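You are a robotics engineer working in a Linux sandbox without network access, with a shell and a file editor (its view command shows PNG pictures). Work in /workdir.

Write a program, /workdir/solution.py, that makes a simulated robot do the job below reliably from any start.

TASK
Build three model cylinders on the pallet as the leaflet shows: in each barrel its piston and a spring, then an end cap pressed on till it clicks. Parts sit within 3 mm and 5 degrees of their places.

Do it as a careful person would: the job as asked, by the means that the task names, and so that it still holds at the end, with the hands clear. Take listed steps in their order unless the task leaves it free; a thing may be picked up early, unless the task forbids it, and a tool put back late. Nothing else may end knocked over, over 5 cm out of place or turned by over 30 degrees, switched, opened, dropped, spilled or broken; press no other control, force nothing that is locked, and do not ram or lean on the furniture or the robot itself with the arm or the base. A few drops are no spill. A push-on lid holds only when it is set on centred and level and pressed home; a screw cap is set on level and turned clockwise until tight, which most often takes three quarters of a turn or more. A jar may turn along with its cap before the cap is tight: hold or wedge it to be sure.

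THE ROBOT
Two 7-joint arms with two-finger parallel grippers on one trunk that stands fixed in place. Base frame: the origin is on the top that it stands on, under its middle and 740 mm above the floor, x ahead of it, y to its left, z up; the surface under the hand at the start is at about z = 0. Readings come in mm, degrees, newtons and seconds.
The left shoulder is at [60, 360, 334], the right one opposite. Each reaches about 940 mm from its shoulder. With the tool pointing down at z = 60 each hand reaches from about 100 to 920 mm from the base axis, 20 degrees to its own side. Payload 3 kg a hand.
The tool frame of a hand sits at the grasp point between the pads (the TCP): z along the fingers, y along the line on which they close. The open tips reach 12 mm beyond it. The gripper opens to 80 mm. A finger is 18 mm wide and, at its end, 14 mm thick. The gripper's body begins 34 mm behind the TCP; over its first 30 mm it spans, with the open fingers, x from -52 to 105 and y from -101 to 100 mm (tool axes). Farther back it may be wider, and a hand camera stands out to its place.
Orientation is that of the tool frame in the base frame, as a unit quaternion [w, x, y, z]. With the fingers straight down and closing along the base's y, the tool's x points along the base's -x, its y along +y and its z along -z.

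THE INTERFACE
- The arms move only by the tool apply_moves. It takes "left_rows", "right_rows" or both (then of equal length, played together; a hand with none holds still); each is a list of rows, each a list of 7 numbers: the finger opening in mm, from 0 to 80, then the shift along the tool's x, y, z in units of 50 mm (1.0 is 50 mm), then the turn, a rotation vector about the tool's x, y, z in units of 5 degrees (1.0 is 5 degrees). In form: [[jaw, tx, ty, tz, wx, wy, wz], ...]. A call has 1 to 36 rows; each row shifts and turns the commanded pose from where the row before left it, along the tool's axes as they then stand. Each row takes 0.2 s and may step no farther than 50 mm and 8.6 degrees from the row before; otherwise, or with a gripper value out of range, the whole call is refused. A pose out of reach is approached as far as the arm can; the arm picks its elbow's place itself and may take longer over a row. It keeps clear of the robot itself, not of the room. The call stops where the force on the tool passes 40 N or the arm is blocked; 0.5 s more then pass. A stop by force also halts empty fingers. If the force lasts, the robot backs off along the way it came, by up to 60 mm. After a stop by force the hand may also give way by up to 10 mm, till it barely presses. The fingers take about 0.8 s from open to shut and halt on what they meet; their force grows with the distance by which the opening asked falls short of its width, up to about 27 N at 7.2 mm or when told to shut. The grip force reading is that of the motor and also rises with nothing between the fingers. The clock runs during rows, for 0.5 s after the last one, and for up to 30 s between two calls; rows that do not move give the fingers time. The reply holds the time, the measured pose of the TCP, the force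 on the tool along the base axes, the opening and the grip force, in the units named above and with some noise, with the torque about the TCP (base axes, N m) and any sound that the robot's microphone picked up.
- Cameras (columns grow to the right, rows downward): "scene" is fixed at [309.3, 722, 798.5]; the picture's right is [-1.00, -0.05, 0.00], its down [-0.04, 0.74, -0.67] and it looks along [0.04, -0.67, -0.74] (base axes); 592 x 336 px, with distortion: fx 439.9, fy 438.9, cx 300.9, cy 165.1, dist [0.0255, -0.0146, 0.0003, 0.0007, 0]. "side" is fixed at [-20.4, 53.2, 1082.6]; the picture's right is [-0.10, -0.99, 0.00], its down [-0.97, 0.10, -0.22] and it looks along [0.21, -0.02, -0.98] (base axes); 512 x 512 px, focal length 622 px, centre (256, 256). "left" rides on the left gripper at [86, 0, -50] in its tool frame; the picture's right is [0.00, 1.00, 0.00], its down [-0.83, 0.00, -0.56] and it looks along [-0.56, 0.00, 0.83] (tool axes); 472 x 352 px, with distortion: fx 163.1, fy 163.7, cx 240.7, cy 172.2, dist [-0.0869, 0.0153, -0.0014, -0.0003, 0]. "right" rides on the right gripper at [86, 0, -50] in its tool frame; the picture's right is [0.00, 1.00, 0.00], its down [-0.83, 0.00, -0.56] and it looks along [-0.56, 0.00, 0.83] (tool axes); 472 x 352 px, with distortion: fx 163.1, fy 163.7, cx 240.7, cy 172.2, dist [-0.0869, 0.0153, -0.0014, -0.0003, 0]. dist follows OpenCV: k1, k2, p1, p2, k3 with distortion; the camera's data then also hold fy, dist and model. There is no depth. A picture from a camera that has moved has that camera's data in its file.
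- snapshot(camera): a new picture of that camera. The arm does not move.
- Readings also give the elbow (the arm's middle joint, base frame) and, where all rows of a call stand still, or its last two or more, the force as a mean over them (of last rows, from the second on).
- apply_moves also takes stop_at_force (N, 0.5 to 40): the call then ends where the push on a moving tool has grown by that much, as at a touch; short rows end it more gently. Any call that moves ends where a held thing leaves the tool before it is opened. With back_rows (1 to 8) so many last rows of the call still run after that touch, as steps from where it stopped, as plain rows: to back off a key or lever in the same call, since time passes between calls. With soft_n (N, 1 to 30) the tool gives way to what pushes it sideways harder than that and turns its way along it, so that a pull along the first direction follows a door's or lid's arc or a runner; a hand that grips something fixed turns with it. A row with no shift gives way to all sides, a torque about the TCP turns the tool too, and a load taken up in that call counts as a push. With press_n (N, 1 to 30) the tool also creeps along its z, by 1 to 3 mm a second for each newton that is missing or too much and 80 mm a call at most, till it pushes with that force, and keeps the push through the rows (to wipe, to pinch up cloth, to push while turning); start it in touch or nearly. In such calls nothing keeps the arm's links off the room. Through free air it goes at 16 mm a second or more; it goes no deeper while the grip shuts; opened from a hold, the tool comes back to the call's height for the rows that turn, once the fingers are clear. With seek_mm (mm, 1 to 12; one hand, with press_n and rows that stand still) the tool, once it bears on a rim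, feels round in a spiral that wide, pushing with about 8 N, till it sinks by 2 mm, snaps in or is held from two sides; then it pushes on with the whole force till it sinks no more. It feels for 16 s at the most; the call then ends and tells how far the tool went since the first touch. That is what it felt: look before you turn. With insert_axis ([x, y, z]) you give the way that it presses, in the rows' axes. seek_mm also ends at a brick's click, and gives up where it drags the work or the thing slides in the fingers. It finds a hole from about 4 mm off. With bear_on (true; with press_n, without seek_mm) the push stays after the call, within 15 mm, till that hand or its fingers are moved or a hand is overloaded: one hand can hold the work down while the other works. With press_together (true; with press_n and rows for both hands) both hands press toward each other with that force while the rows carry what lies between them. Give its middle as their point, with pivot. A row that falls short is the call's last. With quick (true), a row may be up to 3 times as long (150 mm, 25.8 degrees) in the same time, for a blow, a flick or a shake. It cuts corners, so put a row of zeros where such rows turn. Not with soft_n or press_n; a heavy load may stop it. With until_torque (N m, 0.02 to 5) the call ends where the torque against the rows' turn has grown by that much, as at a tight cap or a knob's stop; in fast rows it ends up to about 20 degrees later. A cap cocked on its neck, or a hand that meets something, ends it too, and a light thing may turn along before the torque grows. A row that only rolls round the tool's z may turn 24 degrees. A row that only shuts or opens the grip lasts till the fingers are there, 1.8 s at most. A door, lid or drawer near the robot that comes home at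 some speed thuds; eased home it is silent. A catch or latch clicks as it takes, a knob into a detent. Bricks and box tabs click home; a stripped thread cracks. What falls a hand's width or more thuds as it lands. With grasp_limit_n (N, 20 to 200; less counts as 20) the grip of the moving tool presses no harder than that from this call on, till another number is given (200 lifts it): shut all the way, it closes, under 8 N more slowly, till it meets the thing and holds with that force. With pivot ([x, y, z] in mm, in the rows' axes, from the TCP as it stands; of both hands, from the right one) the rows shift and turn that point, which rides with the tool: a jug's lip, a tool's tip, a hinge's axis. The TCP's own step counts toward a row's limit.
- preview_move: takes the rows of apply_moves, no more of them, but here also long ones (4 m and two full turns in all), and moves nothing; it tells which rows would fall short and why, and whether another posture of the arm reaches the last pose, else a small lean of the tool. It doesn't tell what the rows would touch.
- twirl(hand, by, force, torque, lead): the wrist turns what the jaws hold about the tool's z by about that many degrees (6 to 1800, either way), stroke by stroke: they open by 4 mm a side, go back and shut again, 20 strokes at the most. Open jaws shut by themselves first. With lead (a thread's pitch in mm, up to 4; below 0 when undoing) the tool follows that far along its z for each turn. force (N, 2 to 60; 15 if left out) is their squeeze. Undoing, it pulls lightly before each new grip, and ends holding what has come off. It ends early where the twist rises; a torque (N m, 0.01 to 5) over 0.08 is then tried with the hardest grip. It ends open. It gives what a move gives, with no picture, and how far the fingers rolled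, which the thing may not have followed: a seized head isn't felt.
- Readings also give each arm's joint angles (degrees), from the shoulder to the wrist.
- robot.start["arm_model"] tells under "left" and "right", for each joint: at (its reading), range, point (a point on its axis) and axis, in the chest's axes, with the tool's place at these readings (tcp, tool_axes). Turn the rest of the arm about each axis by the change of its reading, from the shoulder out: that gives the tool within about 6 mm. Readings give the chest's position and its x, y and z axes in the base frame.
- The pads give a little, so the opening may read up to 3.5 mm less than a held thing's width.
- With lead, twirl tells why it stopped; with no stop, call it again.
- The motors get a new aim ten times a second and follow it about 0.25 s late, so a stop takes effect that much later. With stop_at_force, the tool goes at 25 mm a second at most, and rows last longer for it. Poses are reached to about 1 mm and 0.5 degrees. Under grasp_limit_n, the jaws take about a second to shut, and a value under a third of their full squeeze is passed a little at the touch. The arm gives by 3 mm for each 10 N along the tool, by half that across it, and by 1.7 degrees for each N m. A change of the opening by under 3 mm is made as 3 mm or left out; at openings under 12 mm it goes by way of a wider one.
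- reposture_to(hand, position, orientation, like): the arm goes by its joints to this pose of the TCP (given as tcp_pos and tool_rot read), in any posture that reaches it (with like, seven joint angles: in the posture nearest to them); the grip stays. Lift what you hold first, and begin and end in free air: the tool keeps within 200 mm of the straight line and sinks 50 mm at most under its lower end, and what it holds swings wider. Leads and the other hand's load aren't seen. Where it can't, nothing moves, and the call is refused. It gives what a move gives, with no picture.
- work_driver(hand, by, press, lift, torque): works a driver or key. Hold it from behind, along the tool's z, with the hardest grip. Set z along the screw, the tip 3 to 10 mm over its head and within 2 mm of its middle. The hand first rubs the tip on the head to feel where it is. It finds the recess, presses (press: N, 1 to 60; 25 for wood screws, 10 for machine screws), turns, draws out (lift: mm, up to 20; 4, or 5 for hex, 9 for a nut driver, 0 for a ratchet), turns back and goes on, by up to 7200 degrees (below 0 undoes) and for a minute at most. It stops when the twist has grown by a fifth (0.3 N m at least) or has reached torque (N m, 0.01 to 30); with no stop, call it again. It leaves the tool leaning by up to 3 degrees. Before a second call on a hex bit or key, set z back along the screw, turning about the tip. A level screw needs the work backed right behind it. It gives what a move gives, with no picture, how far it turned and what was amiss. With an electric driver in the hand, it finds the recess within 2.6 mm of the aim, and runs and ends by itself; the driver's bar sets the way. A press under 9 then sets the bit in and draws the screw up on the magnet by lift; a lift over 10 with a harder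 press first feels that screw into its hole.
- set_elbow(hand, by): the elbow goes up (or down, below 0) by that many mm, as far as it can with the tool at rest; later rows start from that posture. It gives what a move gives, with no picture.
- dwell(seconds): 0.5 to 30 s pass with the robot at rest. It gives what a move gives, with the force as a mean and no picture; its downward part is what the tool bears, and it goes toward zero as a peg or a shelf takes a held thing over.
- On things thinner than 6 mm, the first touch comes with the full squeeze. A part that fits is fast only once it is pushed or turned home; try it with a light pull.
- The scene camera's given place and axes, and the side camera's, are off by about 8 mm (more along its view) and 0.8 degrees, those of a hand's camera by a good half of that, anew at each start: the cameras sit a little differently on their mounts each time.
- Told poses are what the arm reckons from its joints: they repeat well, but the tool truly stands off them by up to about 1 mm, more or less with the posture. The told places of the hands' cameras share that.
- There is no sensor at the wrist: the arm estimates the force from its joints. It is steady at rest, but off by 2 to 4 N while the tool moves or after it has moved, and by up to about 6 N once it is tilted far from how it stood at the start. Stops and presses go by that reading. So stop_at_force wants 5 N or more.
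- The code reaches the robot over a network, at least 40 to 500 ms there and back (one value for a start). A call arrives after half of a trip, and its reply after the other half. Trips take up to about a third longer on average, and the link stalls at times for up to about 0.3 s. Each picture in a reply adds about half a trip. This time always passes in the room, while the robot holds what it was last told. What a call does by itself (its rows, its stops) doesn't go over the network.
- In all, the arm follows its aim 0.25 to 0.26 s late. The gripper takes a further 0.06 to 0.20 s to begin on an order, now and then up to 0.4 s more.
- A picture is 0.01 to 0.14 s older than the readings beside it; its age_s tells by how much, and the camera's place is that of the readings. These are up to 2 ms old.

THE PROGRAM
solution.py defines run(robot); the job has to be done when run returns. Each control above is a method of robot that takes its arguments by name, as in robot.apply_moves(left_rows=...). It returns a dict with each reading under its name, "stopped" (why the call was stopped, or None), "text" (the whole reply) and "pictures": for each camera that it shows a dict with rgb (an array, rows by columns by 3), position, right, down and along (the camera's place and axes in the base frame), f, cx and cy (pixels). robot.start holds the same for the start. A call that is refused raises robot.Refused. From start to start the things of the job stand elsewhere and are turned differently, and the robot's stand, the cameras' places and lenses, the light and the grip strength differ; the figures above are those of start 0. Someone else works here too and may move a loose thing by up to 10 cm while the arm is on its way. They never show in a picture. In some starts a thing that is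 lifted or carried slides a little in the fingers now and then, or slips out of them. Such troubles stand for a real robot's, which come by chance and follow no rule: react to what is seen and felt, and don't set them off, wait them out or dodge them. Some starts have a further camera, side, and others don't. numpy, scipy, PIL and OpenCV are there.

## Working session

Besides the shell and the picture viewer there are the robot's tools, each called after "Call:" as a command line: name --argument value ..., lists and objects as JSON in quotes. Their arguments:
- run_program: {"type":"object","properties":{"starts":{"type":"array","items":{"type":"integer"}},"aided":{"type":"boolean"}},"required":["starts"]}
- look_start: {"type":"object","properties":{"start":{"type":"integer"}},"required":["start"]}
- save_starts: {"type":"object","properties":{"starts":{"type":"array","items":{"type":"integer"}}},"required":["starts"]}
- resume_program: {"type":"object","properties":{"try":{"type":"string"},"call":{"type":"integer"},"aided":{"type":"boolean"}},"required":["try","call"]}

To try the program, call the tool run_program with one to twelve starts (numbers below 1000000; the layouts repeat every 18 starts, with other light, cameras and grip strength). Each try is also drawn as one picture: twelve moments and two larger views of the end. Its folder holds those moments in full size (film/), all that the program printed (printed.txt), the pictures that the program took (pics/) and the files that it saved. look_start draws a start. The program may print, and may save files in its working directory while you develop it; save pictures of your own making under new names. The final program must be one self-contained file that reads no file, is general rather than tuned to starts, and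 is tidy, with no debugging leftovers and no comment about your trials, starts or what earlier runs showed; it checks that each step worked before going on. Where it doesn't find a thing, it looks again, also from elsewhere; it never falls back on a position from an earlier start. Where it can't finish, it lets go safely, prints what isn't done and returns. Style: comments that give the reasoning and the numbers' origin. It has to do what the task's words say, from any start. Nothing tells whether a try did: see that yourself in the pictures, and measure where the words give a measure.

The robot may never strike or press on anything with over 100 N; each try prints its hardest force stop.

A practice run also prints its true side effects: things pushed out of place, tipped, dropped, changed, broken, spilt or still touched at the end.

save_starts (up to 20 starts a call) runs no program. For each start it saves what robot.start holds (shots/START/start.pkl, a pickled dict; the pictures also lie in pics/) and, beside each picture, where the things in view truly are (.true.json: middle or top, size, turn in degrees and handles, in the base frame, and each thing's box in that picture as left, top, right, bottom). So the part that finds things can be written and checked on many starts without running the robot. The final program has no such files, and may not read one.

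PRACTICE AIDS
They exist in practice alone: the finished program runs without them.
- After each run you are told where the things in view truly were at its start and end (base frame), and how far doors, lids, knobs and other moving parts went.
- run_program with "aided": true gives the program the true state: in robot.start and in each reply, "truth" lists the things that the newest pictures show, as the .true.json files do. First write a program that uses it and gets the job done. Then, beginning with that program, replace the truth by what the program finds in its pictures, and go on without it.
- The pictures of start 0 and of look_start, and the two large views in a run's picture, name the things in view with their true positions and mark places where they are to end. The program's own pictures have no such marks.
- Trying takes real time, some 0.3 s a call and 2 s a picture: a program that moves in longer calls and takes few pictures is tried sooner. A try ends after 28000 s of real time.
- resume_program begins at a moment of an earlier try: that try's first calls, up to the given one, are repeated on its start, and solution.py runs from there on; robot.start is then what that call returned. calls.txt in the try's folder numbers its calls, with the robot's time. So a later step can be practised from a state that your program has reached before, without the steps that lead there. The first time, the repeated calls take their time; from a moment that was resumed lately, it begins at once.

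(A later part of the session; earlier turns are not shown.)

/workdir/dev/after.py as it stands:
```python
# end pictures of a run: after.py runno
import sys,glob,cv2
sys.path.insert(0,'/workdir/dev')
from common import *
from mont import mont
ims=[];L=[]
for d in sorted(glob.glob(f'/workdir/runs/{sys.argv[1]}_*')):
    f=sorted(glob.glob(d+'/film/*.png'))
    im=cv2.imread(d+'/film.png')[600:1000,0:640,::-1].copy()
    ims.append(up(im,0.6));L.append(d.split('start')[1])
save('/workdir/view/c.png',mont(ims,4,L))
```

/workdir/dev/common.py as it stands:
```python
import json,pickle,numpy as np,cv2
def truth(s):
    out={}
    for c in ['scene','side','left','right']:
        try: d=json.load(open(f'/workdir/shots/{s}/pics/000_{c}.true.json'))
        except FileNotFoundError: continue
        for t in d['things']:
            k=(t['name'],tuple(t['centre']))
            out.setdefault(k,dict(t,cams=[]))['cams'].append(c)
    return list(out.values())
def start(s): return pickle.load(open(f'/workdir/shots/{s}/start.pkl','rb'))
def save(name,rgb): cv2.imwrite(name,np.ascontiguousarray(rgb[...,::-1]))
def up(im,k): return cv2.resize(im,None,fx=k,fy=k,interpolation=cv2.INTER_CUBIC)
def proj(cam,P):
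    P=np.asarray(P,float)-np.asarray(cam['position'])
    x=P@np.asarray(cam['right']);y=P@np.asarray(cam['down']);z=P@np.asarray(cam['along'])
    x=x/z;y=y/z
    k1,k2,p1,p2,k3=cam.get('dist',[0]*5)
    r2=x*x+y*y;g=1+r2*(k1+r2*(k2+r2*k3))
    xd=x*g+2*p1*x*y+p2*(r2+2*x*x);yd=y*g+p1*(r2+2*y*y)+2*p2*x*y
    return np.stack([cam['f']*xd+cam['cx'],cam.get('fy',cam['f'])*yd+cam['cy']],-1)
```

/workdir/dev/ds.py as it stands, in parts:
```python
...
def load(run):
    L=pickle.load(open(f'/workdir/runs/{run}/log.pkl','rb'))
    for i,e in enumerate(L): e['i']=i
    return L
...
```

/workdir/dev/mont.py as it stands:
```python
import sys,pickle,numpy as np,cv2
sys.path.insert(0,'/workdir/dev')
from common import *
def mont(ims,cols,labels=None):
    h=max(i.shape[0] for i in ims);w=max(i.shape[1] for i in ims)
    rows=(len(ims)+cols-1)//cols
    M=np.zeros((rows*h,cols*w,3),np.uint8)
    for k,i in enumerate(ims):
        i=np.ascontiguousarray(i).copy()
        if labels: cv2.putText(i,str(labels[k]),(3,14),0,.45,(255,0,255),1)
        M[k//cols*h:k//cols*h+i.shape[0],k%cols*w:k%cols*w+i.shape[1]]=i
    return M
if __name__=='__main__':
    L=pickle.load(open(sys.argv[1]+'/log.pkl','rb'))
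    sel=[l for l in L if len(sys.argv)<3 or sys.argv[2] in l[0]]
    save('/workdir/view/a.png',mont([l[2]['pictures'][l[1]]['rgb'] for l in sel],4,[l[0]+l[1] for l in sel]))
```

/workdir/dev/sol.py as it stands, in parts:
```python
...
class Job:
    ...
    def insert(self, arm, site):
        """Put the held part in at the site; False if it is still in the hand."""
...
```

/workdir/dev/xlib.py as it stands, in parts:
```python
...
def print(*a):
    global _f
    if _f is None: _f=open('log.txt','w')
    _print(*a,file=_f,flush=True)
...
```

View /workdir/view/a.png

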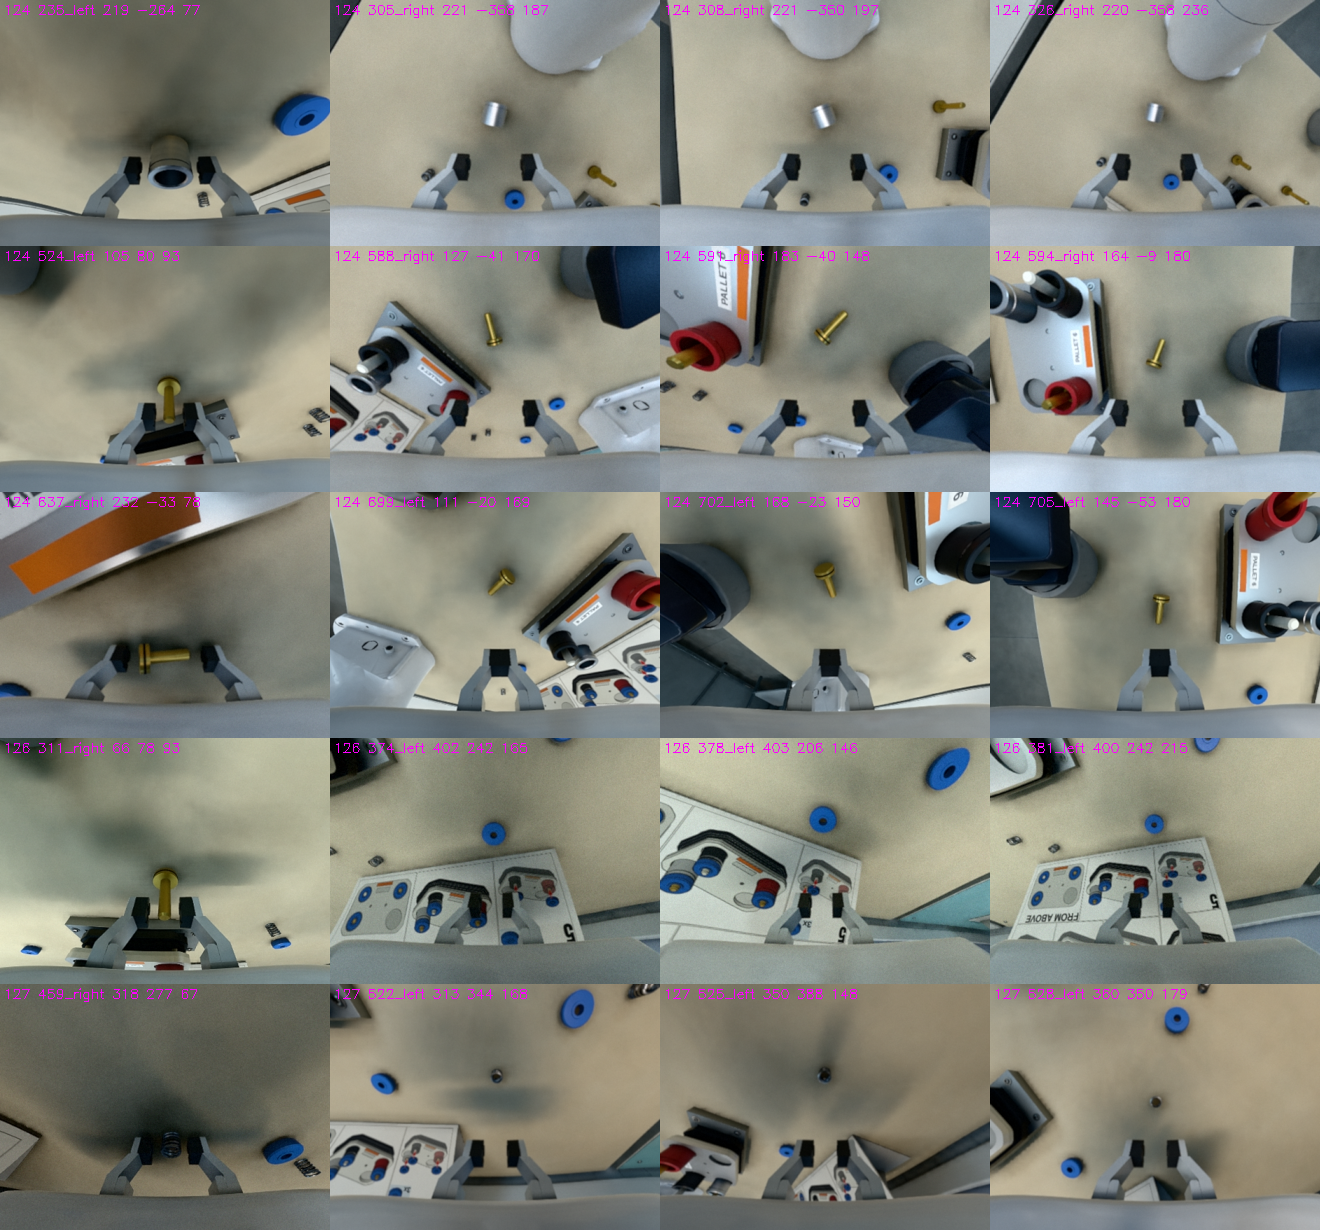

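```bash
cd /workdir && sed -n 128,140p src/30_arm.py; cat > dev/fingers.py <<'E'
# the last close picture before each repeated sweep, and the fingers in the sweep's first picture
import sys,glob,json,numpy as np,cv2
sys.path.insert(0,'/workdir/dev')
from common import *
from mont import mont
ims=[];L=[]
for d in sorted(sum((glob.glob(f'/workdir/runs/{r}_*') for r in sys.argv[1:]),[])):
    F=sorted(glob.glob(d+'/pics/*.json'),key=lambda f:int(f.split('/')[-1].split('_')[0]))
    sw=[abs(json.load(open(f))['position'][2]-290)<4 for f in F]
    S=[i for i in range(1,len(F)-2) if sw[i] and sw[i+1] and sw[i+2] and not sw[i-1]]
    for i in S[1:]:
        a,b=(cv2.imread(F[k][:-4]+'png')[...,::-1] for k in(i-1,i))
        ims.append(up(np.vstack([a[60:310,110:370],b[210:310,110:370]]).copy(),0.62));L.append(d.split('start')[1]+' '+F[i-1].split('/')[-1][:-5][:5]+F[i].split('_')[-1][0])
save('/workdir/view/a.png',mont(ims,9,L));print(len(L))
E
python3 dev/fingers.py 040 041 042; python3 dev/after.py 042
```

```text
        """Play rows; True unless something stopped them."""
        for start in range(0, len(rows), ROWS_PER_CALL):
            batch = {f"{self.name}_rows": rows[start:start + ROWS_PER_CALL]}
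            self.reply = self.robot.apply_moves(**batch, **options)
            self.snaps += "snap" in self.reply["text"]
            stopped = self.reply["stopped"] or ""
            if self.held and ("left the tool" in stopped or self.is_empty):
                self.held = None
                raise Lost
            if stopped:
                return False
        return True

26
```

View /workdir/view/a.png

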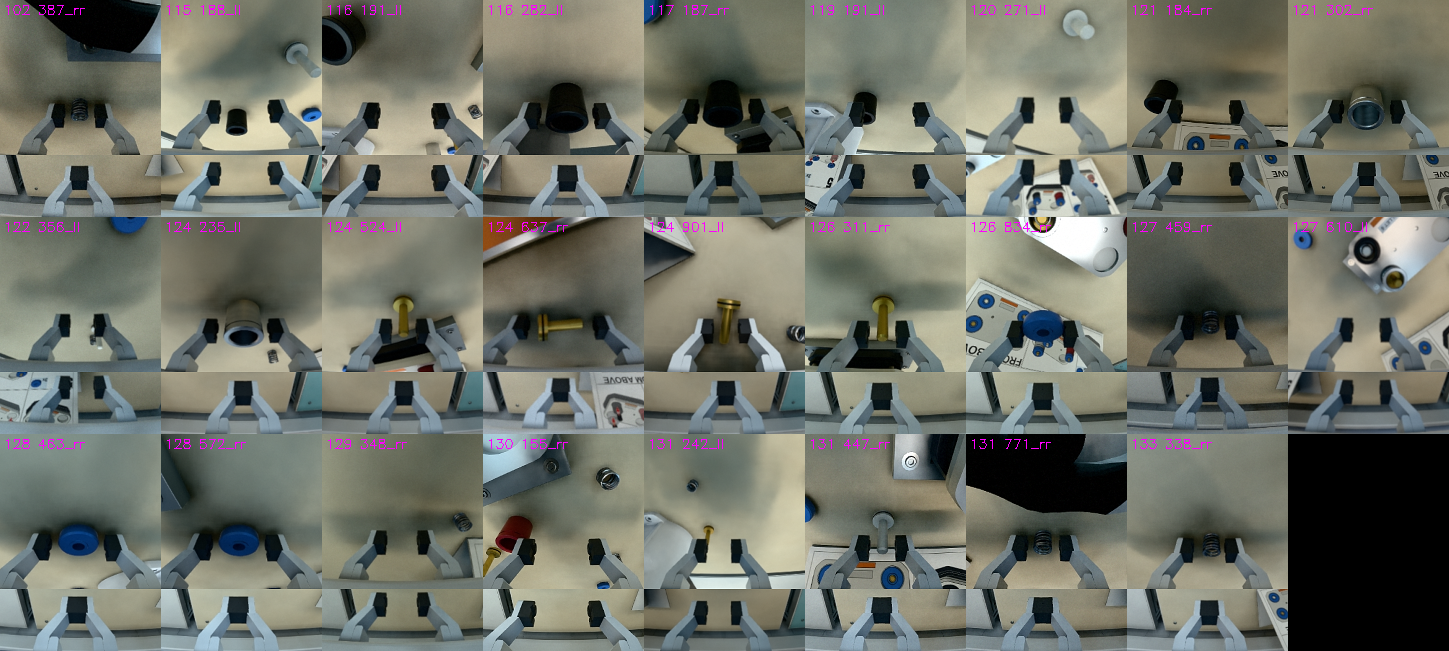

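View /workdir/view/c.png

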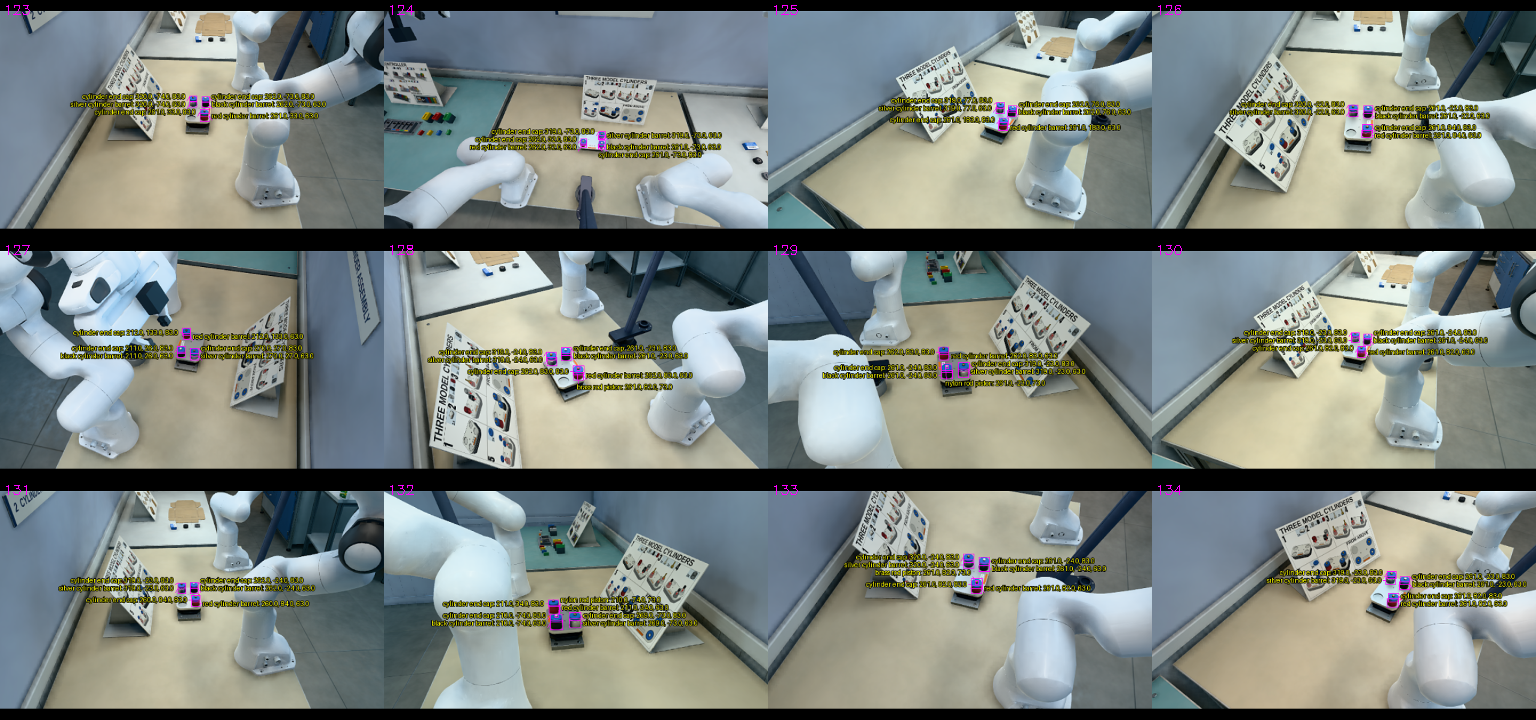

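```bash
cd /workdir && cmp solution.py dev/final_candidate_4.py && echo "unchanged since runs 040-042"; grep -nE "truth|open\(|pickle|imwrite|imread|\.save|TODO|debug|start [0-9]|trial|earlier run" solution.py; grep -n "print(" solution.py; wc -l solution.py
```

```text
unchanged since runs 040-042
792:        def is_open(point, berth):
797:                    for spot, views in places if is_open(spot + 10 * UP, 24)]
799:            if (merit > least and part.kind in room.missing() and is_open(part.middle, 18)
2245:                print(f"Giving up on the {site.wanted} for the {site.kinds[0]}: {trouble}.")
2264:                print(f"Not done: the cylinder with the {site.kinds[0]},",
2273:        print(f"Stopping: {trouble}.")
2274 solution.py
```

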